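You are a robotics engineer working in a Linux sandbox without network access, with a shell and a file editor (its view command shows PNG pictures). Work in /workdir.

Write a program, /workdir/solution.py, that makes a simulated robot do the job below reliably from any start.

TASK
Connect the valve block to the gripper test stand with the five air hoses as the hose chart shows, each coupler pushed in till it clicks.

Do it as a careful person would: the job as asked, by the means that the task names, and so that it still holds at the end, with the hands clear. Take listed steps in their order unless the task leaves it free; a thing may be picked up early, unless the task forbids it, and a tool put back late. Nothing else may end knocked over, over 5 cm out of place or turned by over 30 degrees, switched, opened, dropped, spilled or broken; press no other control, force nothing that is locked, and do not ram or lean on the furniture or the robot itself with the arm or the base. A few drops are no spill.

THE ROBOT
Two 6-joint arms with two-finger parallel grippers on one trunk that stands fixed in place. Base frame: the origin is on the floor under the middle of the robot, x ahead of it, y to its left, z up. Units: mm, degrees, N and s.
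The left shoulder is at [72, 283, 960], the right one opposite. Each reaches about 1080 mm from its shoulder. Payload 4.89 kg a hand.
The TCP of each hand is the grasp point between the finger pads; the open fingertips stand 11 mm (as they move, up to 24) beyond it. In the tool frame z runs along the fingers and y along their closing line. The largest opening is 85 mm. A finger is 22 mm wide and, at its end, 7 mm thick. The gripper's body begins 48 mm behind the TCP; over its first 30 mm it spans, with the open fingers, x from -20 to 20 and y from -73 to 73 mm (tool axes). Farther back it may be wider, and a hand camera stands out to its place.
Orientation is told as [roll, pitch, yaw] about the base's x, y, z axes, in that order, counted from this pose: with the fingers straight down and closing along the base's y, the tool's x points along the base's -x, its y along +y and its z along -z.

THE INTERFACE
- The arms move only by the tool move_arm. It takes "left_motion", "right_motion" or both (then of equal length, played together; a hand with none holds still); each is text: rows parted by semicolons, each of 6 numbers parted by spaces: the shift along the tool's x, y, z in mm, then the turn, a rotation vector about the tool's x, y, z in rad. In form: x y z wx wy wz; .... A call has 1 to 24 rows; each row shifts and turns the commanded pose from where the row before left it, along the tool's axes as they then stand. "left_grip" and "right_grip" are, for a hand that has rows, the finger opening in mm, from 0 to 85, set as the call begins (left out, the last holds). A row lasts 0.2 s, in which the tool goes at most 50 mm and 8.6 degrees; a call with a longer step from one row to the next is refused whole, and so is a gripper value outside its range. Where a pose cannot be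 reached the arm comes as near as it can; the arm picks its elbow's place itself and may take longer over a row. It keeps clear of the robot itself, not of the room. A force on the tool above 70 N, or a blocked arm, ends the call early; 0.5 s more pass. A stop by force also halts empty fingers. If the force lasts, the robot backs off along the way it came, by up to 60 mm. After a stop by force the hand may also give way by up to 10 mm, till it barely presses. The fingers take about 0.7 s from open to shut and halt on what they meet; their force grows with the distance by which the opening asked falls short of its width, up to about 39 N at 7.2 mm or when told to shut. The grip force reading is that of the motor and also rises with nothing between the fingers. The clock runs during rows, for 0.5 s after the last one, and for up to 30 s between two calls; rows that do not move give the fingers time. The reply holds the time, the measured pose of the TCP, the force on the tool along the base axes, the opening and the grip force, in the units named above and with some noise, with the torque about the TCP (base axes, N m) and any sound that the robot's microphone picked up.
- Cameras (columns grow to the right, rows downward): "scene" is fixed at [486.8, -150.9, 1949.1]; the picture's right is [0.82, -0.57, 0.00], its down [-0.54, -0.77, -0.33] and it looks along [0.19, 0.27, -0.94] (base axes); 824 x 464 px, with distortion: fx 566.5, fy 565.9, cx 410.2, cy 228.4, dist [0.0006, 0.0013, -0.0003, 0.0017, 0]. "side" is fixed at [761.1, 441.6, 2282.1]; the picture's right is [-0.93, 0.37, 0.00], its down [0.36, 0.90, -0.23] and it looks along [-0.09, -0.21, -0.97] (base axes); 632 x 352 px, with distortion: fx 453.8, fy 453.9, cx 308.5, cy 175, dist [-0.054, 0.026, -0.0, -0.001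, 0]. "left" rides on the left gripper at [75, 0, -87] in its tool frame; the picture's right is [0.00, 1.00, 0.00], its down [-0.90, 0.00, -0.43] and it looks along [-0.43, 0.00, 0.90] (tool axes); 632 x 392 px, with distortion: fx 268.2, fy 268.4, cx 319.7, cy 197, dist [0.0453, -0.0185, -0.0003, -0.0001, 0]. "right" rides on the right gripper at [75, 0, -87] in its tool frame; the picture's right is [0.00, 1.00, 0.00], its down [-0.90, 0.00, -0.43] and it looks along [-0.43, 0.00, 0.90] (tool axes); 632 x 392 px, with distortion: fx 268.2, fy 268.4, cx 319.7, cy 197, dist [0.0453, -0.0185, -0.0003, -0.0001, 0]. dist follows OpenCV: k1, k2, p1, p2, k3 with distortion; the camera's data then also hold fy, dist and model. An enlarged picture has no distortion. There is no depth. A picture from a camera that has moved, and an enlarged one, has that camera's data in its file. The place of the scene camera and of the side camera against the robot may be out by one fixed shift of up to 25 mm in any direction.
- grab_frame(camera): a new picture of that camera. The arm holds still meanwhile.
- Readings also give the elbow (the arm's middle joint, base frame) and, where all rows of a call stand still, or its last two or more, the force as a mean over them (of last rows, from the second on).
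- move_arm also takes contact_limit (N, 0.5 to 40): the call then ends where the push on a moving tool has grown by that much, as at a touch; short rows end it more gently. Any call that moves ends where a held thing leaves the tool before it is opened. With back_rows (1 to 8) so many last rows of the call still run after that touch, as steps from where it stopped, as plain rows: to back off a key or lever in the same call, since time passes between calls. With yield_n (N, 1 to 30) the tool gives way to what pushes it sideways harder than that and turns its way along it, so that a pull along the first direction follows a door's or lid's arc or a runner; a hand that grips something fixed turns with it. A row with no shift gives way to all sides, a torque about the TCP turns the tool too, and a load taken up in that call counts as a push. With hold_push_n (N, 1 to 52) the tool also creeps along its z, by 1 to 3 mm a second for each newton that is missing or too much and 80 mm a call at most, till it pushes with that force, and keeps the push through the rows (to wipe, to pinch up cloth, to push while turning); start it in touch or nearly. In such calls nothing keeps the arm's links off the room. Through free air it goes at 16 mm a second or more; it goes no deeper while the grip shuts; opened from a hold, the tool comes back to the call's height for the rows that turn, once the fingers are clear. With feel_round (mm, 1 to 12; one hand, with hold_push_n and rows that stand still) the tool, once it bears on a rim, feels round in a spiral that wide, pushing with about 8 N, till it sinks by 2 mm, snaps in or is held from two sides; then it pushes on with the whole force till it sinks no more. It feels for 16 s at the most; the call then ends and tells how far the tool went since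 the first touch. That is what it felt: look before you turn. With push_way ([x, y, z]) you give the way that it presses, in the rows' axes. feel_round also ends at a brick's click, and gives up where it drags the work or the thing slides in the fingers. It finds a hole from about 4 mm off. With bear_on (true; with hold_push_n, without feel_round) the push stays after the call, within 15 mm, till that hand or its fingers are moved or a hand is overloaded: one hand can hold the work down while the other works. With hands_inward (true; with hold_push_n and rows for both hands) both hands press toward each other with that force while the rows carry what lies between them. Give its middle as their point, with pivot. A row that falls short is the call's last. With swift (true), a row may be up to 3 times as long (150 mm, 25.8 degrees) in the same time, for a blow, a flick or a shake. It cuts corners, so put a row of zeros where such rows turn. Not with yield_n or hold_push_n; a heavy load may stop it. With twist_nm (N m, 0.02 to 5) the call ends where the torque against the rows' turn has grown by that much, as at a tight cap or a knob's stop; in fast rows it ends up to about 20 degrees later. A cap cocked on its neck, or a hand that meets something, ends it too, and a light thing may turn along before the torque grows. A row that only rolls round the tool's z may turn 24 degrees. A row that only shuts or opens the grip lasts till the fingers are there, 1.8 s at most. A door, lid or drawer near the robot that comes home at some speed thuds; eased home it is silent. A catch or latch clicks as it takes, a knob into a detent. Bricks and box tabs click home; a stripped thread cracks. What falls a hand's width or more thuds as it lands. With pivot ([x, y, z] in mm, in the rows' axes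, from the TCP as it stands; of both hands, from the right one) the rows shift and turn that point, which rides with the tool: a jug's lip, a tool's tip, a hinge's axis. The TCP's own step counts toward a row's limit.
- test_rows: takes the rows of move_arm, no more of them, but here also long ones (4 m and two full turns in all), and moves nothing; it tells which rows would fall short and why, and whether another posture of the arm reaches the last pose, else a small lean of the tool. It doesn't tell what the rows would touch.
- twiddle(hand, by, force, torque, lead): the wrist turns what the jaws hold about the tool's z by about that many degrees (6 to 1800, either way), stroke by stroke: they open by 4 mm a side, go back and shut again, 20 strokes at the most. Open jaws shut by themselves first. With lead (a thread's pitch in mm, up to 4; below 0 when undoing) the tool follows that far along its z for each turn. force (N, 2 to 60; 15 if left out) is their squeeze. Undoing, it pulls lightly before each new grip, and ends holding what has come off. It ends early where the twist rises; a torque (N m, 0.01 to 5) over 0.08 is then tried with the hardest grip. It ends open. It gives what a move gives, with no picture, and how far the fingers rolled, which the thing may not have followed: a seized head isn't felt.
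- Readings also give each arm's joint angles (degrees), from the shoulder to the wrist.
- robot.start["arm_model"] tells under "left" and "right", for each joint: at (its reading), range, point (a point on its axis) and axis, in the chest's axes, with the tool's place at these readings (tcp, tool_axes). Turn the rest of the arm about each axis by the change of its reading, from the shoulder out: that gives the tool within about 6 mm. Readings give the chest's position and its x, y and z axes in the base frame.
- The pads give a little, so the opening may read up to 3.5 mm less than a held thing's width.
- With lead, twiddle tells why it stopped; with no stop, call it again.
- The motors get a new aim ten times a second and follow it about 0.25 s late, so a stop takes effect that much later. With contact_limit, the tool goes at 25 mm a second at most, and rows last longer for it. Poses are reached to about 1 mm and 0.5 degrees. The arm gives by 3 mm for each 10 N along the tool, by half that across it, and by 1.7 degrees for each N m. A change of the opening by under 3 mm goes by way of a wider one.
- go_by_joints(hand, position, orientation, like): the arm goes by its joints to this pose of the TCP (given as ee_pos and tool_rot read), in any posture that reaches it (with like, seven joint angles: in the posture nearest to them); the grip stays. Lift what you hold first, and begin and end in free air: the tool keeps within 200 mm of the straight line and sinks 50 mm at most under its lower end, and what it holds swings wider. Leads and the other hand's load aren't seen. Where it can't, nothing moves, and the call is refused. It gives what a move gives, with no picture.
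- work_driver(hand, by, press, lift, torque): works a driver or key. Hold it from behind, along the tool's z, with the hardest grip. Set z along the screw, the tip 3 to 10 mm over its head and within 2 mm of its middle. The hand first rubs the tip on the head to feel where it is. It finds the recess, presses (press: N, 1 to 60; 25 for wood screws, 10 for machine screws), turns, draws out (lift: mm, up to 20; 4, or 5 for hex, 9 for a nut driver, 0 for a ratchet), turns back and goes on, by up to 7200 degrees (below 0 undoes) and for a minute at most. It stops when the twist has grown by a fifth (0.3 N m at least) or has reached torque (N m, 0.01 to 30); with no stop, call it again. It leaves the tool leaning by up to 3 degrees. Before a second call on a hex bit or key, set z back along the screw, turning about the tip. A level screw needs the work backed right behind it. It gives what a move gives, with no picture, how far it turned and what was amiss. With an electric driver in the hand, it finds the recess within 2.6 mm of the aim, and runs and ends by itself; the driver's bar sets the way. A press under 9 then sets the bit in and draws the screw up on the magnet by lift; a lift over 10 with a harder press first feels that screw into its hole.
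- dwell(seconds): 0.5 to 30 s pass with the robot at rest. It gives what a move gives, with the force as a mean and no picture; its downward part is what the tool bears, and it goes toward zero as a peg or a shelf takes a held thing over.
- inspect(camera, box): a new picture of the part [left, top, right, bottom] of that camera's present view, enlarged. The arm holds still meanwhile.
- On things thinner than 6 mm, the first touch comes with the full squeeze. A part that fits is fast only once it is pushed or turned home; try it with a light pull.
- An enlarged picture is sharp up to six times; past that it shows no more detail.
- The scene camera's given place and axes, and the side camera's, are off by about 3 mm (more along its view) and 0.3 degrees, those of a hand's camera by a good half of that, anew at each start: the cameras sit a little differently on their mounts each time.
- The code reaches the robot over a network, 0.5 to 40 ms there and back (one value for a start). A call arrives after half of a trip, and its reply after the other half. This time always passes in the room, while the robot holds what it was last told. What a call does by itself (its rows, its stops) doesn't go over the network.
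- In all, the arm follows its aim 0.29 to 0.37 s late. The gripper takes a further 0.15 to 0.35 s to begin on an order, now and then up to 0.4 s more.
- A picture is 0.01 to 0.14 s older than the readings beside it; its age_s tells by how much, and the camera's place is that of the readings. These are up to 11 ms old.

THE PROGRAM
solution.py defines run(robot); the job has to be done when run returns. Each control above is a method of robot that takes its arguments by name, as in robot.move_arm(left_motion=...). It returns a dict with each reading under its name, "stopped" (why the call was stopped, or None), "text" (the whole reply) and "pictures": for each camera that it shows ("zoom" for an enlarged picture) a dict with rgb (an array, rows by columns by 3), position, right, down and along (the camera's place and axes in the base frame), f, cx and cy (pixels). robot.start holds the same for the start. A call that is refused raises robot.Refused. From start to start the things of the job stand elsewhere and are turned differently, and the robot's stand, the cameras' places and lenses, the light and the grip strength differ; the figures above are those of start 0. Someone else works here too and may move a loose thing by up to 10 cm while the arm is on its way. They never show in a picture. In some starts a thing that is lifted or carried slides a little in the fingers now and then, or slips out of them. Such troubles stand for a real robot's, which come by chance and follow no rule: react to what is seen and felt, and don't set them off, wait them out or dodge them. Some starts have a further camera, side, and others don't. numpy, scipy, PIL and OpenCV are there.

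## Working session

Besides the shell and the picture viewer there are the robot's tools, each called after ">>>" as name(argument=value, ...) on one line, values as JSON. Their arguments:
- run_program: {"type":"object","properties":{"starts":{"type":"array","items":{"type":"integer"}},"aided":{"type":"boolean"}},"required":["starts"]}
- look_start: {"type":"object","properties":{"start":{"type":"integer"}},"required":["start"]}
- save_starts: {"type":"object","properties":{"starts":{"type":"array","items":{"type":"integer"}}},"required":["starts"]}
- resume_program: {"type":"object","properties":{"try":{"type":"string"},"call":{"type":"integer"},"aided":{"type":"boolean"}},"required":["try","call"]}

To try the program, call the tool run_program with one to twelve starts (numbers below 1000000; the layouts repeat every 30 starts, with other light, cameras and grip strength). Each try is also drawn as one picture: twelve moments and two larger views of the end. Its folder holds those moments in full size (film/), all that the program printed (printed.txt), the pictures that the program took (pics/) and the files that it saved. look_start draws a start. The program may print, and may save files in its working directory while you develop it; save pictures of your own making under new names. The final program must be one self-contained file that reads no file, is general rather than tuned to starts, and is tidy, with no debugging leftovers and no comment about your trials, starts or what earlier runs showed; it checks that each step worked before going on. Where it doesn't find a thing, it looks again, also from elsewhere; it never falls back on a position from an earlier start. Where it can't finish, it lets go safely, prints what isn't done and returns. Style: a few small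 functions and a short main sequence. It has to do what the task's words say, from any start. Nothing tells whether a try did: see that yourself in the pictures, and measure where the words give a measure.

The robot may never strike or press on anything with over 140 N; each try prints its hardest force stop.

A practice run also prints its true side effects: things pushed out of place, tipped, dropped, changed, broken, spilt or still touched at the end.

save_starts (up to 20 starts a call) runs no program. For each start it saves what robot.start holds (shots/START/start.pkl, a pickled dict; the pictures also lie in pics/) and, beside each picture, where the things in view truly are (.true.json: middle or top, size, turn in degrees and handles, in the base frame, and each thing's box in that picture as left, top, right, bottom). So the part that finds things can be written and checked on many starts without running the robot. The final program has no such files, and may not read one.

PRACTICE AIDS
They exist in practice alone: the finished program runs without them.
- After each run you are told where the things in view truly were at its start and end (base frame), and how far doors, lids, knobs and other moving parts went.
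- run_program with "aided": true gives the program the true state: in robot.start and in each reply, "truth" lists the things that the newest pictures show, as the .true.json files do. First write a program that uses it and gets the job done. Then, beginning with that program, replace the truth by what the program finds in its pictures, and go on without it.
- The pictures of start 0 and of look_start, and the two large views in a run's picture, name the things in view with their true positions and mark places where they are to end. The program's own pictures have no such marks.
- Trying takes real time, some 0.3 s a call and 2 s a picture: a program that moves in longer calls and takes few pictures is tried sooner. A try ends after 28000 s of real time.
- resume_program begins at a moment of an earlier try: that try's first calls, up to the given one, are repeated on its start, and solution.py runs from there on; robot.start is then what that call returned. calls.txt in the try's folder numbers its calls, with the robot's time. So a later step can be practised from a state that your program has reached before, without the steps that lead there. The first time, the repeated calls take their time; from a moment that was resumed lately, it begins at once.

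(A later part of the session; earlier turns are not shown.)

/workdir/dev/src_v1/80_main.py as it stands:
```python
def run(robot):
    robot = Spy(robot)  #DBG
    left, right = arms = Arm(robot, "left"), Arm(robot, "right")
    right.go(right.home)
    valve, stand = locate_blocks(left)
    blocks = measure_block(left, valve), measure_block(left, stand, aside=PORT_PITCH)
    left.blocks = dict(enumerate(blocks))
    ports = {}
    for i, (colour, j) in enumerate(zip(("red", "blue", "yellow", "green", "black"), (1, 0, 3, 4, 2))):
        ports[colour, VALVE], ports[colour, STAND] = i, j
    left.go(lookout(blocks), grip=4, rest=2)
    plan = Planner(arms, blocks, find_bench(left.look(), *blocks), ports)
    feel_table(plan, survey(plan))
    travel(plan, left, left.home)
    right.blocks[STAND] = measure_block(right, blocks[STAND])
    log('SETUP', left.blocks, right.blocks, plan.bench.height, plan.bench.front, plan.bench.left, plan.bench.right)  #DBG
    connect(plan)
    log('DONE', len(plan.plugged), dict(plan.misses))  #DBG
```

```bash
cd /workdir; ls; wc -l src/*; cat mk.sh build.sh; cat src/10_head.py src/15_arm.py
```

```text
build.sh
dev
mk.sh
pics
runs
shots
solution.py
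src
start0
v
  168 src/10_head.py
  137 src/15_arm.py
   92 src/20_rig.py
  167 src/30_table.py
   86 src/35_chart.py
  358 src/50_plan.py
  303 src/60_work.py
   16 src/80_main.py
 1327 total
#!/bin/bash
# development build: sources + logging + a main
cd /workdir; cat src/[0-8]*.py > dev/sol.py; cat src/[0-8]*.py dev/log.py "$@" > solution.py
#!/bin/bash
cd /workdir; cat src/[0-9]*.py > ${1:-solution.py}
"""Connects the valve block to the gripper test stand with five air hoses.

Lengths are in mm, angles in degrees, places in the robot's base frame.  All
looking is done with the hand cameras.
"""
import collections
import contextlib
import copy
import itertools
from dataclasses import dataclass, replace

import cv2
import numpy as np
from PIL import Image, ImageDraw, ImageFont
from scipy import ndimage, optimize
from scipy.spatial.transform import Rotation

AHEAD, LEFT, UP = np.eye(3)
# The hoses' colours, as shares of the brightness of a white surface next to them.
SHADES = {"red": (0.82, 0.3, 0.29), "yellow": (1.0, 0.86, 0.33), "green": (0.33, 0.65, 0.43),
          "blue": (0.31, 0.47, 0.77), "black": (0.29, 0.29, 0.29)}
COLOURS = tuple(SHADES)
VALVE, STAND = 0, 1
BLOCK_NAMES = {VALVE: "valve block", STAND: "test stand"}
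LABELS = {VALVE: ("1", "2", "3", "4", "5"), STAND: ("OPEN", "SHUT", "LIFT", "VAC", "BLOW")}

PORT_PITCH, PORT_HEIGHT = 40.0, 50.0
# A coupler along its axis, counted from the middle of its hexagonal body.
PIN_TIP, COLLAR_FRONT, BODY_HALF, RELIEF_END = 26.0, 16.0, 12.0, -20.0
AXIS_HEIGHT, HOSE_RADIUS, HOSE_LENGTH = 6.0, 2.0, 440.0


class Trouble(Exception):
    """A step did not work out."""


def unit(v):
    return v / np.linalg.norm(v, axis=-1, keepdims=True)


def heading(yaw):
    angle = np.radians(yaw)
    return np.stack([np.cos(angle), np.sin(angle), 0 * angle], -1)


def bearing(v):
    return np.degrees(np.arctan2(v[..., 1], v[..., 0]))


def wrap(angle):
    return (angle + 180.0) % 360.0 - 180.0


def frame(yaw=0.0, pitch=0.0, roll=0.0):
    """Axes of a thing that heads along yaw, is rolled about that way and has its nose up by pitch."""
    angles = np.stack(np.broadcast_arrays(yaw, roll, np.negative(pitch)), -1)
    return Rotation.from_euler("ZXY", angles, degrees=True).as_matrix()


def tool(yaw=0.0, pitch=0.0, roll=0.0):
    """Tool axes: fingers down, their tips swung by pitch toward the heading."""
    return frame(yaw, pitch, roll) * [-1.0, 1.0, -1.0]


def pose_at(place, offset=(0, 0, 0), yaw=0.0, pitch=0.0, roll=0.0):
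    """The pose (x, y, z, yaw, pitch, roll) that brings the tool's point offset to place."""
    return np.r_[place - tool(yaw, pitch, roll) @ offset, yaw, pitch, roll]


def shifted(pose, by):
    return pose + np.r_[by, 0, 0, 0]


def track(poses, pace=45.0, turn=8.0):
    """The way through poses in even steps of at most pace and turn."""
    steps = [poses[0]]
    for a, b in zip(poses, poses[1:]):
        count = max(np.linalg.norm((b - a)[:3]) / pace, np.abs(b - a)[3:].sum() / turn)
        steps.extend(np.linspace(a, b, int(count) + 2)[1:])
    return np.array(steps)


@dataclass
class Box:
    """An upright box: bounds low and high in a frame at origin that is turned by yaw."""
    origin: np.ndarray
    yaw: float
    low: tuple
    high: tuple

    def corners(self):
        return self.origin + np.array(list(itertools.product(*zip(self.low, self.high)))) @ frame(self.yaw).T

    def distance(self, points):
        local = (points - self.origin) @ frame(self.yaw)
        out = np.maximum(np.array(self.low) - local, local - np.array(self.high))
        return np.linalg.norm(np.maximum(out, 0), axis=-1) + np.minimum(out.max(-1), 0)


class View:
    """A white-balanced picture with the geometry of its camera."""

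    def __init__(self, picture):
        rgb = picture["rgb"].astype(np.float32)
        grey = rgb.mean(2)
        bright = rgb[(grey >= np.median(grey)) & (rgb.max(2) < 254)]
        cast = np.median(bright / (bright.mean(1, keepdims=True) + 1), axis=0) if len(bright) else np.ones(3)
        self.rgb = (rgb / cast).astype(np.float32)
        self.position = np.array(picture["position"], float)
        self.axes = np.array([picture["right"], picture["down"], picture["along"]], float)
        self.focal = np.array([picture["f"], picture.get("fy", picture["f"])])
        self.centre = np.array([picture["cx"], picture["cy"]])
        self.dist = np.array(picture.get("dist", np.zeros(5)), float)
        self.hidden = np.zeros(grey.shape, np.uint8)

    def remounted(self, error):
        """This view with the camera shifted and turned by error, both in its own axes."""
        view = copy.copy(self)
        view.position = self.position + error[:3] @ self.axes
        view.axes = Rotation.from_rotvec(error[3:], degrees=True).as_matrix() @ self.axes
        return view

    def project(self, points):
        local = (np.asarray(points, float) - self.position) @ self.axes.T
        x, y = (local[..., i] / np.maximum(local[..., 2], 1.0) for i in (0, 1))
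        k1, k2, p1, p2, k3 = self.dist
        r2 = np.minimum(x * x + y * y, 3.0)
        gain = 1 + r2 * (k1 + r2 * (k2 + r2 * k3))
        u = x * gain + 2 * p1 * x * y + p2 * (r2 + 2 * x * x)
        v = y * gain + 2 * p2 * x * y + p1 * (r2 + 2 * y * y)
        return np.stack([u, v], -1) * self.focal + self.centre

    def rays(self, pixels):
        flat = (np.asarray(pixels, float).reshape(-1, 1, 2) - self.centre) / self.focal
        flat = cv2.undistortPoints(flat, np.eye(3), self.dist).reshape(-1, 2)
        return unit(np.c_[flat, np.ones(len(flat))] @ self.axes)

    def hide(self, corners, margin=2):
        """Marks the pixels that a convex thing covers."""
        hull = cv2.convexHull(np.clip(self.project(corners), -5000, 5000).round().astype(np.int32))
        cv2.fillConvexPoly(self.hidden, hull, 1)
        cv2.polylines(self.hidden, [hull], True, 1, 2 * margin)

    def sample(self, points, image=None, outside=0):
        """The picture's (or image's) values at a two-dimensional array of places."""
        uv = self.project(points).astype(np.float32)
        return cv2.remap(self.rgb if image is None else image, uv[..., 0], uv[..., 1],
                         cv2.INTER_LINEAR, borderValue=outside)

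    def sees(self, points):
        return self.sample(points, 255 * self.hidden, 255) == 0


def grid(origin, row_way, rows, column_way, columns):
    """Places origin + row * row_way + column * column_way."""
    return origin + np.multiply.outer(rows, row_way)[:, None] + np.multiply.outer(columns, column_way)[None]


def peaks(score, size, floor):
    """Row and column of the local maxima above floor, the highest first."""
    found = np.argwhere((score == ndimage.maximum_filter(score, size)) & (score > floor))
    return found[np.argsort(-score[tuple(found.T)])]


def brassiness(rgb):
    return np.minimum(0.85 * rgb[..., 0], rgb[..., 1]) - rgb[..., 2]


# ---------------------------------------------------------------- the arms

FINGERTIP, PAD_HALF = 24.0, 11.0
CAMERA, CAMERA_WAY = np.array([75.0, 0, -87]), np.array([-0.43, 0, 0.9])
WRIST_BACK, WRIST_LINK, WRIST_SIDE, UPPER_ARM, FOREARM = 242.0, 100.0, 134.0, 425.0, 392.0
# Balls (x, y, z, radius) in tool axes that cover the nearly shut gripper, its camera and the flange.
HAND = np.array([(x, side * y, z, r) for side in (-1, 1) for y, z, r, half in
                 [(16, 20, 4, 7), (20, 12, 7, 4), (20, 0, 7, 4), (22, -14, 10, 8), (34, -30, 12, 8),
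                  (45, -46, 12, 8), (54, -62, 12, 8), (40, -80, 16, 6)] for x in (-half, half)]
                + [(0, 0, z, 42) for z in (-115, -150, -195, -WRIST_BACK)] + [(75, 0, -92, 28), (-40, 0, -115, 25)])


class Arm:
    """One arm: its moves, its readings and the room that it takes up."""

    def __init__(self, robot, name):
        self.robot, self.name, self.side = robot, name, 1 if name == "left" else -1
        self.base = np.add(robot.start["chest position"], robot.start["arm_model"][name]["point"][0])
        self.home = np.r_[self.base + (290, -100, 320), 0, 0, 0]
        self.pose, self.mount, self.heard = self.home, np.zeros(6), set()
        self.read(robot.start)
        self.aim = self.pose

    def read(self, reply):
        turn = Rotation.from_euler("xyz", reply[f"{self.name}_tool_rot"], degrees=True)
        yaw, roll, dip = turn.as_euler("ZXY", degrees=True)
        self.pose = np.r_[reply[f"{self.name}_ee_pos"], self.pose[3] + wrap(yaw - self.pose[3]), -dip, roll]
        self.width, self.force = reply[f"{self.name}_gripper_width"], np.array(reply[f"{self.name}_ft_force"])
        self.heard |= {sound for sound in ("snap", "pop") if sound in reply["text"].partition("heard:")[2]}

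    def place_of(self, offset):
        return self.pose[:3] + np.asarray(offset) @ tool(*self.pose[3:]).T

    def call(self, control, **arguments):
        try:
            return getattr(self.robot, control)(**arguments)
        except self.robot.Refused as reason:
            raise Trouble(f"the robot refused: {reason}") from reason

    def play(self, rows, grip=None, **options):
        """One call; tells whether it was cut short."""
        if grip is not None:
            options[f"{self.name}_grip"] = grip
        options[f"{self.name}_motion"] = ";".join(" ".join(f"{v:.5f}" for v in row) for row in rows)
        reply = self.call("move_arm", **options)
        self.read(reply)
        cut_short = bool(reply["stopped"]) or "now the measured one" in reply["text"]
        if cut_short:
            self.aim = self.pose
        return cut_short

    def move(self, *poses, pace=45.0, rest=1, **options):
        """Moves through poses; tells whether it was stopped on the way.

        The next move starts from the measured place but from the turn that was asked for,
        because correcting the wrist's small errors only makes new ones.
        """
        steps = track([self.aim, *poses], pace)
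        axes = tool(*steps[:, 3:].T)
        shifts = np.einsum("nij,ni->nj", axes[:-1], np.diff(steps[:, :3], axis=0))
        turns = Rotation.from_matrix(axes[:-1].transpose(0, 2, 1) @ axes[1:]).as_rotvec()
        rows = np.r_[np.c_[shifts, turns], np.zeros((rest, 6))]
        if any(self.play(part, **options) for part in np.array_split(rows, (len(rows) + 23) // 24)):
            return True
        turned_as_asked = np.abs(self.pose - steps[-1])[3:].max() < 1
        self.aim = np.r_[self.pose[:3], (steps[-1] if turned_as_asked else self.pose)[3:]]
        return False

    def go(self, *poses, **options):
        """A move through free air that has to arrive."""
        if self.move(*poses, **options) or np.linalg.norm((self.pose - poses[-1])[:3]) > 25:
            raise Trouble(f"the {self.name} hand did not arrive")

    def bring(self, offset, place, tolerance):
        """Shifts the hand through free air till its point offset is at place."""
        for _ in range(4):
            miss = place - self.place_of(offset)
            if np.abs(miss).max() > tolerance:
                self.go(shifted(self.aim, miss), pace=20)

    def grip(self, opening):
        self.play(np.zeros((1, 6)), grip=opening)

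    def look(self, box=None):
        """A picture from this hand, or an enlarged part of it, with the fingers marked as hidden."""
        if box is None:
            view = View(self.call("grab_frame", camera=self.name)["pictures"][self.name])
        else:
            view = View(self.call("inspect", camera=self.name, box=list(box))["pictures"]["zoom"])
        view = view.remounted(self.mount)
        gap, tip = self.width / 2 - 2, np.interp(self.width, (0, 40, 85), (25, 23, 12))
        pad, links = [(12, gap + 12, tip), (12, gap + 20, tip - 38)], [(18, gap + 28, tip - 36), (22, 76, -52)]
        for side, part in itertools.product((-1, 1), (pad, links)):
            view.hide(self.place_of([(x, side * y, z) for half, outer, z in part
                                     for x in (-half, half) for y in (gap, outer)]))
        return view

    def clearance(self, poses, boxes):
        """For each pose the least gap between the arm and the boxes, or the limits of its reach."""
        axes = tool(*poses[:, 3:].T)
        wrist = poses[:, :3] - WRIST_BACK * axes[..., 2]
        out = wrist - self.base
        swing = bearing(out) + self.side * np.degrees(np.arcsin(WRIST_SIDE / np.hypot(*out[:, :2].T).clip(140)))
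        outward = self.side * heading(swing + 90)
        inner = wrist - WRIST_LINK * self.side * unit(np.cross(axes[..., 2], outward))
        outer = inner + WRIST_SIDE * outward
        span = np.linalg.norm(outer - self.base, axis=1, keepdims=True)
        line = (outer - self.base) / span
        along = (span ** 2 + UPPER_ARM ** 2 - FOREARM ** 2) / (2 * span)
        rise = np.sqrt(np.maximum(UPPER_ARM ** 2 - along ** 2, 0))
        elbow = self.base + along * line + rise * self.side * np.cross(line, outward)
        links = [(inner + wrist) / 2, inner, (inner + outer) / 2, outer + 22 * outward,
                 *np.linspace(outer, elbow, 8)]
        balls = np.concatenate([poses[:, None, :3] + HAND[:, :3] @ axes.transpose(0, 2, 1), np.stack(links, 1)], 1)
        radii = np.r_[HAND[:, 3], [44] * len(links)]
        spare = np.minimum(UPPER_ARM + FOREARM - 10 - span[:, 0], 2 * (172 - np.abs(poses[:, 3] - swing)))
        return np.min([(box.distance(balls) - radii).min(1) for box in boxes] + [spare.clip(-5)], axis=0)

    def least_gap(self, poses, boxes):
        return self.clearance(track(poses, pace=15), boxes).min()

    def nearest(self, pose, boxes):
        """The pose, drawn back toward the robot as far as it takes to be free and well within reach."""
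        poses = np.array([shifted(pose, back * np.array([-1, 0, -0.3])) for back in range(0, 150, 5)])
        return poses[np.minimum(self.clearance(poses, boxes), 10).argmax()]

    def travel(self, goal, boxes, **options):
        """Goes to goal by the first free way through the air: straight, or drawn back on the way."""
        back = [np.r_[self.home[0] + 100, pose[1], self.home[2] - 70, pose[3:]] for pose in (self.aim, goal)]
        ways = [[goal], [back[0], goal], [back[1], goal], [*back, goal], [self.home, goal]]
        enough = min(self.clearance(np.array([self.aim, goal]), boxes).min() - 2, 15)
        gaps = [min(self.least_gap([self.aim, *way], boxes), enough) for way in ways]
        if max(gaps) < min(enough, 0) - 3:
            raise Trouble(f"the {self.name} hand has no free way")
        self.go(*ways[np.argmax(gaps)], **options)
```

```bash
cd /workdir; cat src/60_work.py src/80_main.py
```

```text
# ---------------------------------------------------------------- looking round

MIDDLE_OF_PICTURE, HALVES_OF_PICTURE = (140, 90, 500, 313), [(0, 0, 330, 290), (302, 0, 632, 290)]
SIGHTS = [(0, 6), (-35, 20), (35, 20), (0, 40)]
LOOKOUTS = [(-155, -15, 325), (-120, 110, 330), (-150, -110, 310)]


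def between(blocks):
    return (blocks[VALVE].middle + blocks[STAND].middle) / 2


def locate_blocks(arm):
    """Looks ahead, from several places if need be, till both blocks are found."""
    for x, y, z, pitch in [(600, 130, 1120, 45), (520, 130, 1150, 45), (620, 20, 1120, 50), (620, 240, 1120, 50)]:
        arm.go(np.array([x, y, z, 0, pitch, 0.0]), grip=85, rest=2)
        view = arm.look()
        blocks = find_blocks(view)
        if blocks:
            return [fit_block(block, sight_rings(view, block)) for block in blocks]
    raise Trouble("the valve block and the stand were not found")


def look_at_ports(arm, block):
    """Close views of a block's ports from four sides."""
    views = []
    for yaw, pitch in SIGHTS:
        arm.go(pose_at(block.middle - 8 * UP, CAMERA + 230 * CAMERA_WAY, block.yaw + yaw, pitch), grip=85, rest=2)
        views.append(arm.look(MIDDLE_OF_PICTURE))
    return views


def calibrate(arm, blocks):
    """Learns the mounting error of the hand's camera; gives the blocks as measured, and their views."""
    views = [look_at_ports(arm, block) for block in blocks]
    sightings = [[seen for view in some for seen in sight_rings(view, block)] for some, block in zip(views, blocks)]
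    if min(map(len, sightings)) < 10:
        raise Trouble(f"the {arm.name} hand does not see the ports")
    arm.mount, blocks = fit_mount(blocks, sightings)
    return blocks, [[view.remounted(arm.mount) for view in some] for some in views]


def look_at_chart(arm, blocks):
    """Reads the chart behind the blocks, from several places if need be."""
    for offset in [(-180, 0, 235), (-180, 70, 250), (-180, -70, 250), (-240, 0, 260)]:
        arm.go(pose_at(between(blocks) + offset, pitch=60), rest=2)
        with contextlib.suppress(Trouble):
            return read_chart(arm.look((140, 60, 500, 283)), chart_plane(blocks))
    raise Trouble("the hose chart could not be read")


def set_up(robot):
    """Measures the blocks and the bench, and reads from the chart which end goes into which port."""
    left, right = arms = Arm(robot, "left"), Arm(robot, "right")
    right.go(right.home)
    blocks, views = calibrate(left, locate_blocks(left))
    labels = [list(read_labels(views[block], blocks[block], LABELS[block])) for block in (VALVE, STAND)]
    ports = {(colour, block): labels[block].index(texts[block])
             for colour, texts in look_at_chart(left, blocks).items() for block in (VALVE, STAND)}
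    left.go(pose_at(between(blocks) + (-165, -15, 300), pitch=-5), grip=4, rest=2)
    bench = find_bench(left.look(), *blocks)
    left.go(left.home)
    calibrate(right, blocks[STAND:])
    log('SETUP', blocks, left.mount, right.mount, ports, bench.height, bench.front, bench.left, bench.right)  #DBG
    return Planner(arms, blocks, bench, ports)


def travel(plan, arm, goal, **options):
    """Takes a hand to goal by a free way, after sending the other one home."""
    for other in plan.arms:
        if other is not arm and np.abs(other.aim - other.home).max() > 10:
            other.travel(other.home, plan.obstacles(other))
    arm.travel(goal, plan.obstacles(arm), **options)


def look_from(plan, pose, opening, *parts):
    """Enlarged parts of the view from pose, or from as near to it as a hand gets."""
    goals = {arm: arm.nearest(pose, plan.obstacles(arm)) for arm in plan.arms}
    arm = max(goals, key=lambda arm: goals[arm][0])
    travel(plan, arm, goals[arm], grip=opening, rest=2)
    return [arm.look(part) for part in parts]


def map_table(plan, views, low, high):
    for view, box in itertools.product(views, plan.fixtures() + [plan.seat(*key).box() for key in plan.plugged]):
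        view.hide(box.corners())
    return Map(views, plan.bench, low, high)


def survey(plan, first):
    """Maps the table and notes the loose ends, from the first lookout and from more while one is not in sight."""
    bench, views = plan.bench, []
    for offset in np.roll(LOOKOUTS, -first, axis=0):
        views = look_from(plan, pose_at(between(plan.blocks) + offset, pitch=-5), 4, *HALVES_OF_PICTURE) + views
        plan.table = map_table(plan, views, (bench.front, bench.right), (bench.back, bench.left))
        plan.ends = [end for colour in COLOURS for end in loose_ends(plan, colour, views[0])]
        if sum(end.in_sight for end in plan.ends) + len(plan.plugged) == len(plan.ports):
            return


def loose_ends(plan, colour, view):
    """The hose's ends that are not plugged in.  One that is out of sight is found by following the hose."""
    table, blocks = plan.table, [block for block in (VALVE, STAND) if (colour, block) not in plan.plugged]
    found = [(place, yaw, table.trace(colour, place + RELIEF_END * heading(yaw), yaw + 180), True)
             for place, yaw in (table.couplers(colour)[:len(blocks)] if blocks else [])]
    if len(found) == len(blocks) - 1:
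        if found:
            hose = found[0][2]
        else:
            seat = plan.seat(colour, 1 - blocks[0])
            ray = seat.tail - view.position
            hose = table.trace(colour, view.position + ray * (table.origin[2] - view.position[2]) / ray[2], seat.yaw + 180)
        if len(hose) > 12:
            found.append((hose[-1], bearing(hose[-1] - hose[-5]), hose[::-1], False))
    if len(found) < len(blocks):
        return []
    found.sort(key=lambda end: -end[0][1])
    return [End(colour, block, place, wound(yaw, block), hose, in_sight)
            for block, (place, yaw, hose, in_sight) in zip(blocks, found)]


def is_seated(plan, seat, view):
    """Whether the view shows that coupler's rear end, as far as it stands out against the table, in its place."""
    ports = Map([view], plan.bench, seat.middle - 60, seat.middle + 60, PORT_HEIGHT)
    hidden = PORT_HEIGHT * (seat.middle[0] + COLLAR_FRONT - view.position[0]) / (view.position[2] - plan.bench.height)
    likeness, middle, _ = ports.fit_coupler(seat.colour, seat.middle, [seat.yaw], 6, int(COLLAR_FRONT - hidden) - 3)
    log('   seated', seat.key, round(likeness, 2), middle - seat.middle, int(COLLAR_FRONT - hidden) - 3)  #DBG
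    return likeness > 0.55 and np.linalg.norm(middle - seat.middle) < 4.5


def check_ports(plan):
    """Looks down on the couplers that clicked, and strikes off those that no longer sit in their ports."""
    for index, block in enumerate(plan.blocks):
        view, = look_from(plan, pose_at(block.middle + (-85, 0, 200), CAMERA), 85, MIDDLE_OF_PICTURE)
        view.hide(block.boxes()[0].corners())
        plan.plugged -= {key for key in plan.plugged if key[1] == index and not is_seated(plan, plan.seat(*key), view)}


# ---------------------------------------------------------------- handling

MOST_MOVES = 60


def look_closer(plan, grasp):
    """The grasp as corrected by a picture from right above it."""
    table = map_table(plan, [grasp.arm.look()], grasp.place - 90, grasp.place + 90)
    if grasp.on_hose:
        fit, place, yaw = table.fit_hose(grasp.end.colour, grasp.place, grasp.yaw)
        found = [(place, yaw)] if fit > 0.3 else []
    else:
        found = [(middle - grasp.behind * heading(yaw), yaw) for middle, yaw in table.couplers(grasp.end.colour)]
    for place, yaw in found:
        closer = replace(grasp, place=place, yaw=grasp.yaw + wrap(yaw - grasp.yaw))
        if np.linalg.norm(place - grasp.place) < 30: log('   closer', place, round(yaw), 'was', grasp.place, round(grasp.yaw), 'room', round(closer.room(table) - grasp.room_needed, 1), 'was', round(grasp.room(plan.table) - grasp.room_needed, 1), 'gap', round(plan.least_gap(closer), 1))  #DBG
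        if (apart(place, grasp.place) < 20 and abs(closer.yaw - grasp.yaw) < 30 and plan.least_gap(closer) > 0
                and (plan.crowding or closer.room(table) >= closer.room_needed)):
            return closer
    raise Trouble("it does not lie as expected")


def holds_coupler(arm):
    return 10.5 < arm.width < 15.5


def pick_up(plan, grasp):
    """Lowers the fingers round the end till they touch down, and grips it; gives the grasp as it was made."""
    arm = grasp.arm
    travel(plan, arm, shifted(grasp.pose(), HOVER * UP), grip=grasp.opening, rest=2)
    grasp = look_closer(plan, grasp)
    pose = grasp.pose()
    arm.go(shifted(pose, HOVER * UP), shifted(pose, 18 * UP), pace=25)
    arm.bring((0, 0, 0), pose[:3] + 15 * UP, 1.0)
    arm.move(shifted(arm.aim, -(18 + grasp.raised) * UP), pace=1.8, contact_limit=3)
    log('   down', arm.pose - pose)  #DBG
    if arm.pose[2] > pose[2] + 2.5:
        raise Trouble("the fingers met something")
    if grasp.raised:
        arm.bring((0, 0, 0), pose[:3], 0.7)
        log('   raised', arm.pose - pose)  #DBG
    arm.grip(0)
    if not (1 < arm.width < 5.5 if grasp.on_hose else holds_coupler(arm)):
        raise Trouble(f"the fingers shut to {arm.width} mm")
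    return grasp


def lay_down(arm, *way):
    """Follows the way as far as no hose holds the hand back, and lowers what is held till it touches down."""
    arm.move(*way[:-1], shifted(way[-1], 8 * UP), pace=5, contact_limit=6)
    if arm.width < 1:
        raise Trouble("it slipped out of the fingers")
    arm.move(np.r_[arm.aim[:2], way[-1][2] + 1, arm.aim[3:]], pace=2.5, contact_limit=4)


def let_go(plan, arm):
    """Opens the fingers a little and rises clear of everything, giving way to a hose that clings to them."""
    if arm.width < OPENING - 2:
        arm.grip(OPENING if arm.width > 6 else HOSE_OPENING)
    boxes, lowest = plan.obstacles(arm, *plan.ends), plan.bench.height + FINGERTIP
    away = -8 * AHEAD * (arm.pose[2] > lowest + 30)
    for _ in range(5):
        rise = (lowest + HOVER - arm.pose[2]) * UP
        way = shifted(arm.aim, away + 0.4 * rise), arm.nearest(shifted(arm.aim, away + rise), boxes)
        if rise[2] < 20 or not arm.move(*way, pace=5, contact_limit=4):
            return
        log('   clings', arm.force)  #DBG
        slack, away = shifted(arm.aim, 20 * heading(bearing(arm.force))), np.zeros(3)
        if arm.force @ arm.force > 4 and arm.least_gap([arm.aim, slack], boxes) > 1:
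            arm.move(slack, pace=5, contact_limit=6)


def push_home(arm, tip, port, inward):
    """Pushes the pin into the port, feeling round for it if it meets the rim; tells whether it clicked."""
    def depth():
        return (arm.place_of(tip) - port) @ inward

    arm.heard.discard("snap")
    arm.bring(tip, port - 4 * inward, 0.6)
    log('   before', arm.place_of(tip) - port)  #DBG
    arm.move(shifted(arm.aim, 20 * inward), pace=1.2, contact_limit=14, rest=2)
    log('   pushed', arm.place_of(tip) - port, arm.heard)  #DBG
    if "snap" not in arm.heard and depth() < 4 and holds_coupler(arm):
        way = inward @ tool(*arm.pose[3:])
        arm.play(np.zeros((2, 6)), hold_push_n=20, feel_round=5, push_way=way.round(4).tolist())
        arm.aim = arm.pose
        log('   felt', arm.place_of(tip) - port, arm.heard)  #DBG
    if "snap" not in arm.heard and depth() > 3 and holds_coupler(arm):
        arm.move(shifted(arm.aim, (20 - depth()) * inward), pace=1.2, contact_limit=24, rest=2)
        log('   pushed on', arm.place_of(tip) - port, arm.heard)  #DBG
    return "snap" in arm.heard


def plug_in(plan, grasp):
    """Takes the gripped coupler into its port; if it does not click, lays it back where it was."""
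    arm, seat, lift = grasp.arm, plan.seat(*grasp.end.key), plan.lift(grasp)
    tip, inward = grasp.tip(arm.pose), heading(seat.yaw)
    poses = plan.approach(grasp, tip)
    if poses and not arm.move(*lift[1:], poses[0], pace=22, rest=2) and holds_coupler(arm):
        arm.look((255, 195, 385, 300))  #DBG
        arm.go(shifted(poses[1], -4 * inward), pace=20)
        if push_home(arm, tip, seat.middle + COLLAR_FRONT * inward, inward):
            plan.plugged.add(seat.key)
            return
        arm.move(shifted(arm.aim, -18 * inward), poses[0], pace=10)
        arm.look((255, 195, 385, 300))  #DBG
    if poses and holds_coupler(arm):
        lay_down(arm, *lift[::-1])
    raise Trouble("the coupler did not get into its port")


def carry_out(plan, move):
    """Makes a move and tells whether it worked; the hand ends open and clear whatever comes of it."""
    try:
        grasp = pick_up(plan, move.grasp)
        if move.release is None:
            plug_in(plan, grasp)
        else:
            (plan.pulled if grasp.on_hose else plan.shifted)[grasp.end.key] += 1
            lay_down(grasp.arm, *plan.delivery(replace(move, grasp=grasp)))
        return True
    except Trouble:
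        log('TROUBLE', __import__('sys').exc_info()[1])  #DBG
        return False
    finally:
        let_go(plan, move.grasp.arm)


def all_seated(plan):
    """Whether the job is done; the ports are looked at when it seems so, or when something was heard to pop."""
    if len(plan.plugged) == len(plan.ports) or any("pop" in arm.heard for arm in plan.arms):
        for arm in plan.arms:
            arm.heard.clear()
        check_ports(plan)
    return len(plan.plugged) == len(plan.ports)


def connect(plan):
    """Looks and makes one move at a time, till all ten couplers are seen to sit in their ports.

    A grip that failed is not tried again as long as there are others.  When none is left from any lookout,
    all are tried once more, and then also those that have to push other hoses aside.
    """
    idle = 0
    for _ in range(MOST_MOVES):
        survey(plan, idle)
        plan.crowding = idle >= len(LOOKOUTS)
        log('ENDS', *[f'{e.colour}{e.block}:{e.middle[0]:.0f},{e.middle[1]:.0f},{e.yaw:.0f}' + '?' * (not e.in_sight) for e in plan.ends])  #DBG
        move = plan.choose()
        if move: g, r = move.grasp, move.release; log('MOVE', _, g.end.key, g.arm.name, g.place, round(g.yaw), 'behind', g.behind, g.pitch, g.roll, g.skew, 'raised', g.raised, 'to', r and (r.place, round(r.yaw), move.height), *plan.order, 'crowding' * plan.crowding)  #DBG
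        else: log('IDLE')  #DBG
        if move is None:
            idle += 1
            plan.failed.clear()
        elif carry_out(plan, move):
            idle = 0
            plan.failed.clear()
        else:
            plan.failed.append(move.grasp)
        if all_seated(plan):
            return
        if idle == 2 * len(LOOKOUTS):
            raise Trouble("no way was found to get at the remaining ends")
    raise Trouble("too many moves went wrong")


def run(robot):
    robot = Spy(robot)  #DBG
    try:
        plan = set_up(robot)
    except Trouble as trouble:
        print(f"No hose is connected: {trouble}.")
        return
    try:
        connect(plan)
        print("All five hoses are connected as the chart shows.")
    except Trouble as trouble:
        undone = [f"{colour} at the {BLOCK_NAMES[block]}" for colour, block in plan.ports.keys() - plan.plugged]
        print(f"Stopped, as {trouble}.  Not plugged in: {', '.join(sorted(undone)) or 'none that is known'}.")
    with contextlib.suppress(Trouble):
        travel(plan, plan.arms[0], plan.arms[0].home)
    log('DONE', len(plan.plugged))  #DBG
```

```bash
cd /workdir; cat src/50_plan.py
```

```text
# ---------------------------------------------------------------- planning

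OPENING, HOSE_OPENING, GRIP_BEHIND, FINGER_THICKNESS = 20.0, 14.0, 2.0, 7.0
HOVER, CARRY, SIGHTING, FINGER_WAY = 120.0, 64.0, 55.0, 18.0
# How the hand may stand to what it grips, the handiest first: pitch, roll, skew, and how far the fingertips
# stay over the table.  Raised fingertips take a coupler without the hoses that lie next to it.
FLIPS = (0, 180, -180)
PLUG_STANCES = [(pitch, roll, 0, 0) for roll in (0, 5, -5) for pitch in (6, 14)]
UPRIGHT_STANCES = list(itertools.product((0, 10, -10, 20, 30), [0], FLIPS, [0]))
SHIFT_STANCES = (UPRIGHT_STANCES + list(itertools.product((0, 14, -14), (9, -9), FLIPS, [0]))
                 + list(itertools.product((0, 7, -7), [0], FLIPS, [3.8])))
HOSE_STANCES = UPRIGHT_STANCES + [(pitch, 0, flip + skew, 0) for pitch in (20, 30, 40)
                                  for skew in (25, -25, 45, -45) for flip in FLIPS]


@dataclass(eq=False)
class End:
    """An end of a hose: the block that it is meant for, its coupler's pose, and places along the hose."""
    colour: str
    block: int
    middle: np.ndarray
    yaw: float
    hose: np.ndarray = None
    in_sight: bool = True

    @property
    def key(self):
        return self.colour, self.block

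    @property
    def side(self):
        """The sign of y on the side of its partner that this end belongs on."""
        return 1 if self.block == VALVE else -1

    @property
    def tail(self):
        return self.middle + RELIEF_END * heading(self.yaw)

    def box(self):
        return Box(self.middle, self.yaw, (RELIEF_END, -7, -AXIS_HEIGHT), (COLLAR_FRONT, 7, AXIS_HEIGHT))


@dataclass
class Grasp:
    """A grip on an end at place, which lies so far behind the coupler's middle and heads along yaw."""
    arm: Arm
    end: End
    place: np.ndarray
    yaw: float
    behind: float
    pitch: float = 0.0
    roll: float = 0.0
    skew: float = 0.0
    raised: float = 0.0

    @property
    def on_hose(self):
        return self.behind > BODY_HALF

    @property
    def slant(self):
        return abs(np.sin(np.radians(self.skew)))

    @property
    def opening(self):
        return HOSE_OPENING + 25 * self.slant if self.on_hose else OPENING

    @property
    def room_needed(self):
        return 2.0 if self.raised else self.opening / 2 + FINGER_THICKNESS + PAD_HALF * self.slant

    def room(self, table):
        middle = self.place if self.on_hose else self.place + self.behind * heading(self.yaw)
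        return table.finger_room(self.end.colour, middle, self.yaw, self.on_hose)

    def pose(self):
        """The hand's pose for this grip; a hose is gripped with the fingertips' lowest corners."""
        upward = tool(0, self.pitch, self.roll)[2]
        height, corner = (HOSE_RADIUS, (PAD_HALF - 2) * np.sign(self.pitch)) if self.on_hose else (AXIS_HEIGHT, 0)
        lowest = np.abs(upward) @ (PAD_HALF, self.opening / 2 + FINGER_THICKNESS, FINGERTIP)
        offset = (corner, 0, (height - self.raised - lowest - upward[0] * corner) / upward[2])
        return pose_at(self.place + (height - AXIS_HEIGHT) * UP, offset, self.yaw + self.skew, self.pitch, self.roll)

    def at(self, middle, yaw):
        """The same grip with the coupler lying elsewhere."""
        return replace(self, place=middle - self.behind * heading(yaw), yaw=yaw)

    def tip(self, pose):
        """Where the pin's tip is in tool axes, if the fingers shut at pose."""
        tip = (self.place + (PIN_TIP + self.behind) * heading(self.yaw) - pose[:3]) @ tool(*pose[3:])
        return tip * (1, 0, 1)

    def is_like(self, other):
        return self.raised == other.raised and np.linalg.norm(self.place - other.place) < 15


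@dataclass
class Move:
    """A grasp, the same grip where it is to be let go (with none, it goes into its port), and how high it travels."""
    grasp: Grasp
    release: Grasp = None
    height: float = CARRY


def wound(yaw, block):
    """A coupler's heading, counted so that turning it back to zero puts no loop into its hose."""
    return wrap(yaw - 60) + 60 if block == VALVE else wrap(yaw + 60) - 60


def hose_curve(a, b):
    """A guess at the places along a hose between the ends a and b."""
    t, handles = np.linspace(0, 1, 45)[:, None], np.arange(20.0, 330, 15)[:, None, None]
    curves = ((1 - t) ** 3 * a.tail + 3 * t * (1 - t) ** 2 * (a.tail - handles * heading(a.yaw))
              + t ** 3 * b.tail + 3 * t ** 2 * (1 - t) * (b.tail - handles * heading(b.yaw)))
    lengths = np.linalg.norm(np.diff(curves, axis=1), axis=2).sum(1)
    return curves[np.abs(lengths - HOSE_LENGTH).argmin()]


def apart(a, b):
    """The distance between places as seen from above."""
    return np.linalg.norm((a - b)[..., :2], axis=-1)


def gap_to(curve, places):
    return apart(places[..., None, :], curve).min(-1, initial=1000)


def drag(moved, other):
    """How far a loose end is pulled along when the other end of its hose is put at moved."""
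    bend = np.abs(wrap(moved.yaw - bearing(moved.tail - other.tail)))
    return np.maximum(apart(moved.tail, other.tail) + 0.75 * bend - 400, 0)


def first(things):
    return next(filter(None, things), None)


class Planner:
    """Knows what is plugged in and what lies where, and chooses the next move."""

    def __init__(self, arms, blocks, bench, ports):
        self.arms, self.blocks, self.bench, self.ports = arms, blocks, bench, ports
        self.plugged, self.ends, self.table, self.order = set(), [], None, ()
        self.shifted, self.pulled, self.failed = collections.Counter(), collections.Counter(), []
        self.crowding = False  # whether the fingers may push other hoses aside, as a last resort

    def seat(self, colour, block):
        """That end as it sits in its port."""
        port, yaw = self.blocks[block].port(self.ports[colour, block]), self.blocks[block].yaw
        return End(colour, block, port - COLLAR_FRONT * heading(yaw), yaw)

    def arc(self, colour):
        """Where that hose will lie once it is connected."""
        return hose_curve(self.seat(colour, VALVE), self.seat(colour, STAND))

    def ends_of(self, colour):
        return [end for end in self.ends if end.colour == colour]

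    def partner(self, end):
        return first(other for other in self.ends_of(end.colour) if other.block != end.block) or self.seat(
            end.colour, 1 - end.block)

    def covered_by(self, curve, colour):
        """The loose couplers of other hoses that a hose along curve would lie on or next to."""
        return [end for end in self.ends if end.colour != colour and gap_to(curve, end.middle) < 30]

    def fixtures(self):
        return [box for block in self.blocks for box in block.boxes()]

    def obstacles(self, arm, *ignored):
        """What this arm has to keep clear of, but for some loose ends."""
        idle = [Box(other.home[:3], 0, (-150, -100, -30), (60, 100, 400)) for other in self.arms if other is not arm]
        ends = [self.seat(*key) for key in self.plugged] + [e for e in self.ends if e.in_sight and e not in ignored]
        return self.bench.boxes + self.fixtures() + idle + [end.box() for end in ends]

    # What the arms can do

    def least_gap(self, grasp):
        """The least gap round the arm on its way down to the grasp."""
        poses = np.array([shifted(grasp.pose(), height * UP) for height in (0, 30, 60, 90, HOVER)])
        return grasp.arm.clearance(poses, self.obstacles(grasp.arm, grasp.end)).min()

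    def within_reach(self, end, middles, yaws):
        """For each of these ways that the coupler might lie, whether an arm could get at it."""
        poses = np.c_[middles + (FINGERTIP - AXIS_HEIGHT) * UP, yaws, np.tile(PLUG_STANCES[0][:2], (len(yaws), 1))]
        gaps = [[arm.clearance(shifted(poses, height * UP), self.obstacles(arm, end)) for height in (0, HOVER)]
                for arm in self.arms]
        return np.min(gaps, axis=1).max(0) > 5

    def grasps_at(self, end, site, stances):
        """The grips at a site (place, yaw, behind) that the fingers and an arm have room for."""
        room = np.inf if self.crowding else Grasp(self.arms[0], end, *site).room(self.table)
        for stance, arm in itertools.product(stances, self.arms):
            grasp = Grasp(arm, end, *site, *stance)
            if (self.bench.margin(grasp.place) > 15 and room > grasp.room_needed + 1.5
                    and not any(map(grasp.is_like, self.failed)) and self.least_gap(grasp) > 3):
                yield grasp

    def coupler_grasps(self, end, stances):
        if end.in_sight:
            yield from self.grasps_at(end, (end.middle - GRIP_BEHIND * heading(end.yaw), end.yaw, GRIP_BEHIND), stances)

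    def hose_grasps(self, end):
        hose = end.hose
        for i in range(4, min(len(hose) - 3, 50), 2):
            site = hose[i], end.yaw + wrap(bearing(hose[i - 2] - hose[i + 2]) - end.yaw), 5.0 * i - RELIEF_END
            yield from itertools.islice(self.grasps_at(end, site, HOSE_STANCES), 3)

    def lift(self, grasp):
        """The poses that take a gripped coupler up and away from the blocks."""
        pose = shifted(grasp.pose(), CARRY * UP)
        clear = min(block.middle[0] for block in self.blocks) - SIGHTING - PIN_TIP
        return [grasp.pose(), pose, np.r_[min(pose[0], clear), pose[1:]]]

    def approach(self, grasp, tip):
        """The poses in front of the port, far and near, with the pin's tip at that place in the hand."""
        seat, boxes = self.seat(*grasp.end.key), self.obstacles(grasp.arm, grasp.end)
        inward = heading(seat.yaw)
        port = seat.middle + COLLAR_FRONT * inward
        places = (port - SIGHTING * inward + (CARRY + AXIS_HEIGHT - PORT_HEIGHT) * UP, port - 5 * inward)
        ways = ([pose_at(place, tip, seat.yaw, grasp.pitch, roll) for place in places] for roll in (0, 7, -7, 14, -14))
        return first(way for way in ways if grasp.arm.least_gap([*way, shifted(way[-1], 12 * inward)], boxes) > 0)

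    def delivery(self, move):
        """The poses from the grasp to the release."""
        up = [shifted(move.grasp.pose(), move.height * UP)] if move.grasp.on_hose else self.lift(move.grasp)
        return [*up, shifted(move.release.pose(), move.height * UP), move.release.pose()]

    def can_deliver(self, move):
        arm, way = move.grasp.arm, [*self.delivery(move), shifted(move.release.pose(), HOVER * UP)]
        return arm.least_gap(way, self.obstacles(arm, *(self.ends if move.grasp.on_hose else [move.grasp.end]))) > 1

    # The three kinds of move

    def plug_move(self, end):
        """A move that takes the end straight into its port, or None."""
        for grasp in [] if self.crowding else self.coupler_grasps(end, PLUG_STANCES):
            poses = self.approach(grasp, grasp.tip(grasp.pose()))
            if poses and grasp.arm.least_gap([*self.lift(grasp), poses[0]], self.obstacles(grasp.arm, end)) > 1:
                return Move(grasp)
        return None

    def spots(self, end, earlier):
        """Free places to lay the end down at, the best first: out of the way of the earlier hoses if possible."""
        other, seat = self.partner(end), self.seat(*end.key)
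        avoid = np.reshape([self.arc(colour) for colour in earlier], (-1, 3))
        places = np.tile(self.table.places[::15, ::15].reshape(-1, 3), (2, 1))
        room = np.tile(self.table.room(end.colour)[::15, ::15].ravel(), 2)
        span, away = apart(places, other.middle), wound(bearing(places - other.middle), end.block)
        share = np.maximum(np.minimum(span / 370, 1), np.repeat((0.0, 1.0), len(places) // 2))
        spot = replace(end, middle=places, yaw=share * np.clip(away, -110, 110))
        cost = (0.3 * apart(places, seat.middle) + 0.15 * apart(places, end.middle) + 0.3 * np.abs(spot.yaw)
                + 6 * np.maximum(50 - room, 0) + 8 * np.maximum(50 - gap_to(avoid, places), 0) + 3 * drag(spot, other))
        free = ((room > 22) & (self.bench.margin(places) > 50) & (places[:, 0] < seat.middle[0] - 55) & (span > 60)
                & (apart(places, end.middle) > 28) & (end.side * (places - other.middle)[:, 1] > 25))
        if other.key in self.plugged:
            free &= span < 350
        else:
            other_seat = self.seat(*other.key)
            cost += 3 * np.maximum(end.side * (other_seat.middle - places)[:, 1] + 40, 0) + 2 * drag(other_seat, spot)
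        free[free] = self.within_reach(end, places[free], spot.yaw[free])
        rated = []
        for i in np.flatnonzero(free)[np.argsort(cost[free])][:80]:
            moved = replace(end, middle=places[i], yaw=spot.yaw[i])
            curve = hose_curve(moved, other)
            overhang = max(-self.bench.margin(curve).min(), 0)
            crossed = sum(gap_to(e.hose, curve).min() < 7 for e in self.ends if e.colour in earlier)
            rated.append((cost[i] + 150 * len(self.covered_by(curve, end.colour)) + 40 * crossed + 2 * overhang, moved))
        return [moved for _, moved in sorted(rated, key=lambda pair: pair[0])]

    def shift_move(self, end, *keep_clear):
        """A move that lays the coupler down in the open, clear of the hoses that go in before it, or None."""
        grasps = list(itertools.islice(self.coupler_grasps(end, SHIFT_STANCES), 6))
        spots = self.spots(end, self.order[:self.order.index(end.colour)] + keep_clear) if grasps else []
        moves = (Move(grasp, grasp.at(spot.middle, spot.yaw)) for spot in spots for grasp in grasps)
        return first(filter(self.can_deliver, moves))

    def pulls(self, end):
        """Ways to draw the end toward the robot by its hose: the cost, the move, and the coupler's pose after it.

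        The fingers stay just over the table where nothing is in their way, and else go over the other hoses.
        """
        other, room = self.partner(end), self.table.room(end.colour)
        for grasp, way, length in itertools.product(self.hose_grasps(end), range(100, 261, 20), range(45, 260, 25)):
            place = grasp.place + length * heading(way)
            yaw = grasp.yaw + wrap(bearing(end.middle - place) - grasp.yaw)
            middle, drawn = place + grasp.behind * heading(yaw), apart(place, end.middle) - grasp.behind
            slack = HOSE_LENGTH + BODY_HALF - grasp.behind - apart(place, other.tail)
            if drawn < 30 or self.bench.margin(place) < 20 or (slack < 50 and other.key in self.plugged):
                continue
            *passed, landing = self.table.at(room, np.array([[*np.linspace(grasp.place, place, 20)[2:], middle]]))[0]
            if passed[-1] > FINGER_WAY:
                low, pushed = min(passed) > FINGER_WAY, apart(grasp.place, other.tail) - apart(place, other.tail)
                cost = (0.3 * grasp.behind + 0.2 * (length + abs(yaw - grasp.yaw)) + abs(grasp.pitch) - 50 * low
                        + max(pushed, 0) - 0.5 * min(slack, 0) - 4 * min(landing, 34))
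                release = replace(grasp, place=place, yaw=grasp.yaw + np.clip(yaw - grasp.yaw, -40, 40))
                yield cost, Move(grasp, release, 8 if low else 50), middle, yaw

    def pull_move(self, end):
        """A move that draws a coupler which cannot be gripped into the open by its hose, or None."""
        options = list(self.pulls(end))
        if not options:
            return None
        costs, moves, middles, yaws = zip(*options)
        costs = costs - 120 * self.within_reach(end, np.array(middles), yaws)
        return first(filter(self.can_deliver, (moves[i] for i in np.argsort(costs))))

    # Choosing

    def make_way(self, end, *keep_clear):
        """Shifts the end, or pulls it if shifting is not possible or has been done several times."""
        kinds = [lambda: self.shift_move(end, *keep_clear), lambda: self.pull_move(end)]
        return first(kind() for kind in kinds[::-1 if self.shifted[end.key] > self.pulled[end.key] + 2 else 1])

    def strain(self, end):
        """How far plugging this end in first would drag its partner along; crossing the partner counts for more."""
        seat, other = self.seat(*end.key), self.partner(end)
        return drag(seat, other) + 1000 * (end.side * (other.middle - seat.middle)[1] > 20)

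    def steps(self, colour):
        """The moves that would bring this hose on, the most pressing first; None for one that is not possible.

        Couplers that the hose would cover are laid aside, and both its ends are got ready before one is plugged in.
        """
        for end in self.covered_by(self.arc(colour), colour):
            if self.shifted[end.key] + self.pulled[end.key] < 2:
                yield self.make_way(end, colour)
        end, *others = sorted(self.ends_of(colour), key=self.strain)
        plug = self.plug_move(end)
        if plug is None:
            yield self.make_way(end)
        elif others and self.strain(end) > 45 and self.shifted[end.key] < 2:
            yield self.shift_move(end)
        for other in others:
            if self.shifted[other.key] + self.pulled[other.key] < 4 and not self.plug_move(other):
                yield self.make_way(other)
        yield plug

    def hindrance(self, colour, later):
        """How awkward it is to connect a hose before a later one."""
        ends, later_ends, layer = self.ends_of(colour), self.ends_of(later), self.table.layers[later]
        gaps = gap_to(self.arc(colour), np.array([end.middle for end in later_ends]))
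        near = np.arange(-16.0, 17)
        beset = sum(self.table.patch(layer, end.middle, end.yaw, near, near).sum() > 20 for end in ends)
        underneath = self.table.at(layer, ends[0].hose[None]).max() > 0.5
        way = sum(apart(end.middle, self.seat(*end.key).middle) for end in ends)
        return (np.clip((42 - gaps) / 20, 0, 1).sum() + 0.6 * beset + 0.4 * underneath + 0.002 * way
                + 20 * (len(later_ends) == 1))

    def choose(self):
        """The next move, taking the hoses one at a time in the order in which they hinder each other least."""
        colours = [colour for colour in COLOURS if self.ends_of(colour)]
        costs = {pair: self.hindrance(*pair) for pair in itertools.permutations(colours, 2)}
        self.order = min(itertools.permutations(colours),
                         key=lambda order: sum(costs[pair] for pair in itertools.combinations(order, 2)))
        return first(move for colour in self.order for move in self.steps(colour))
```

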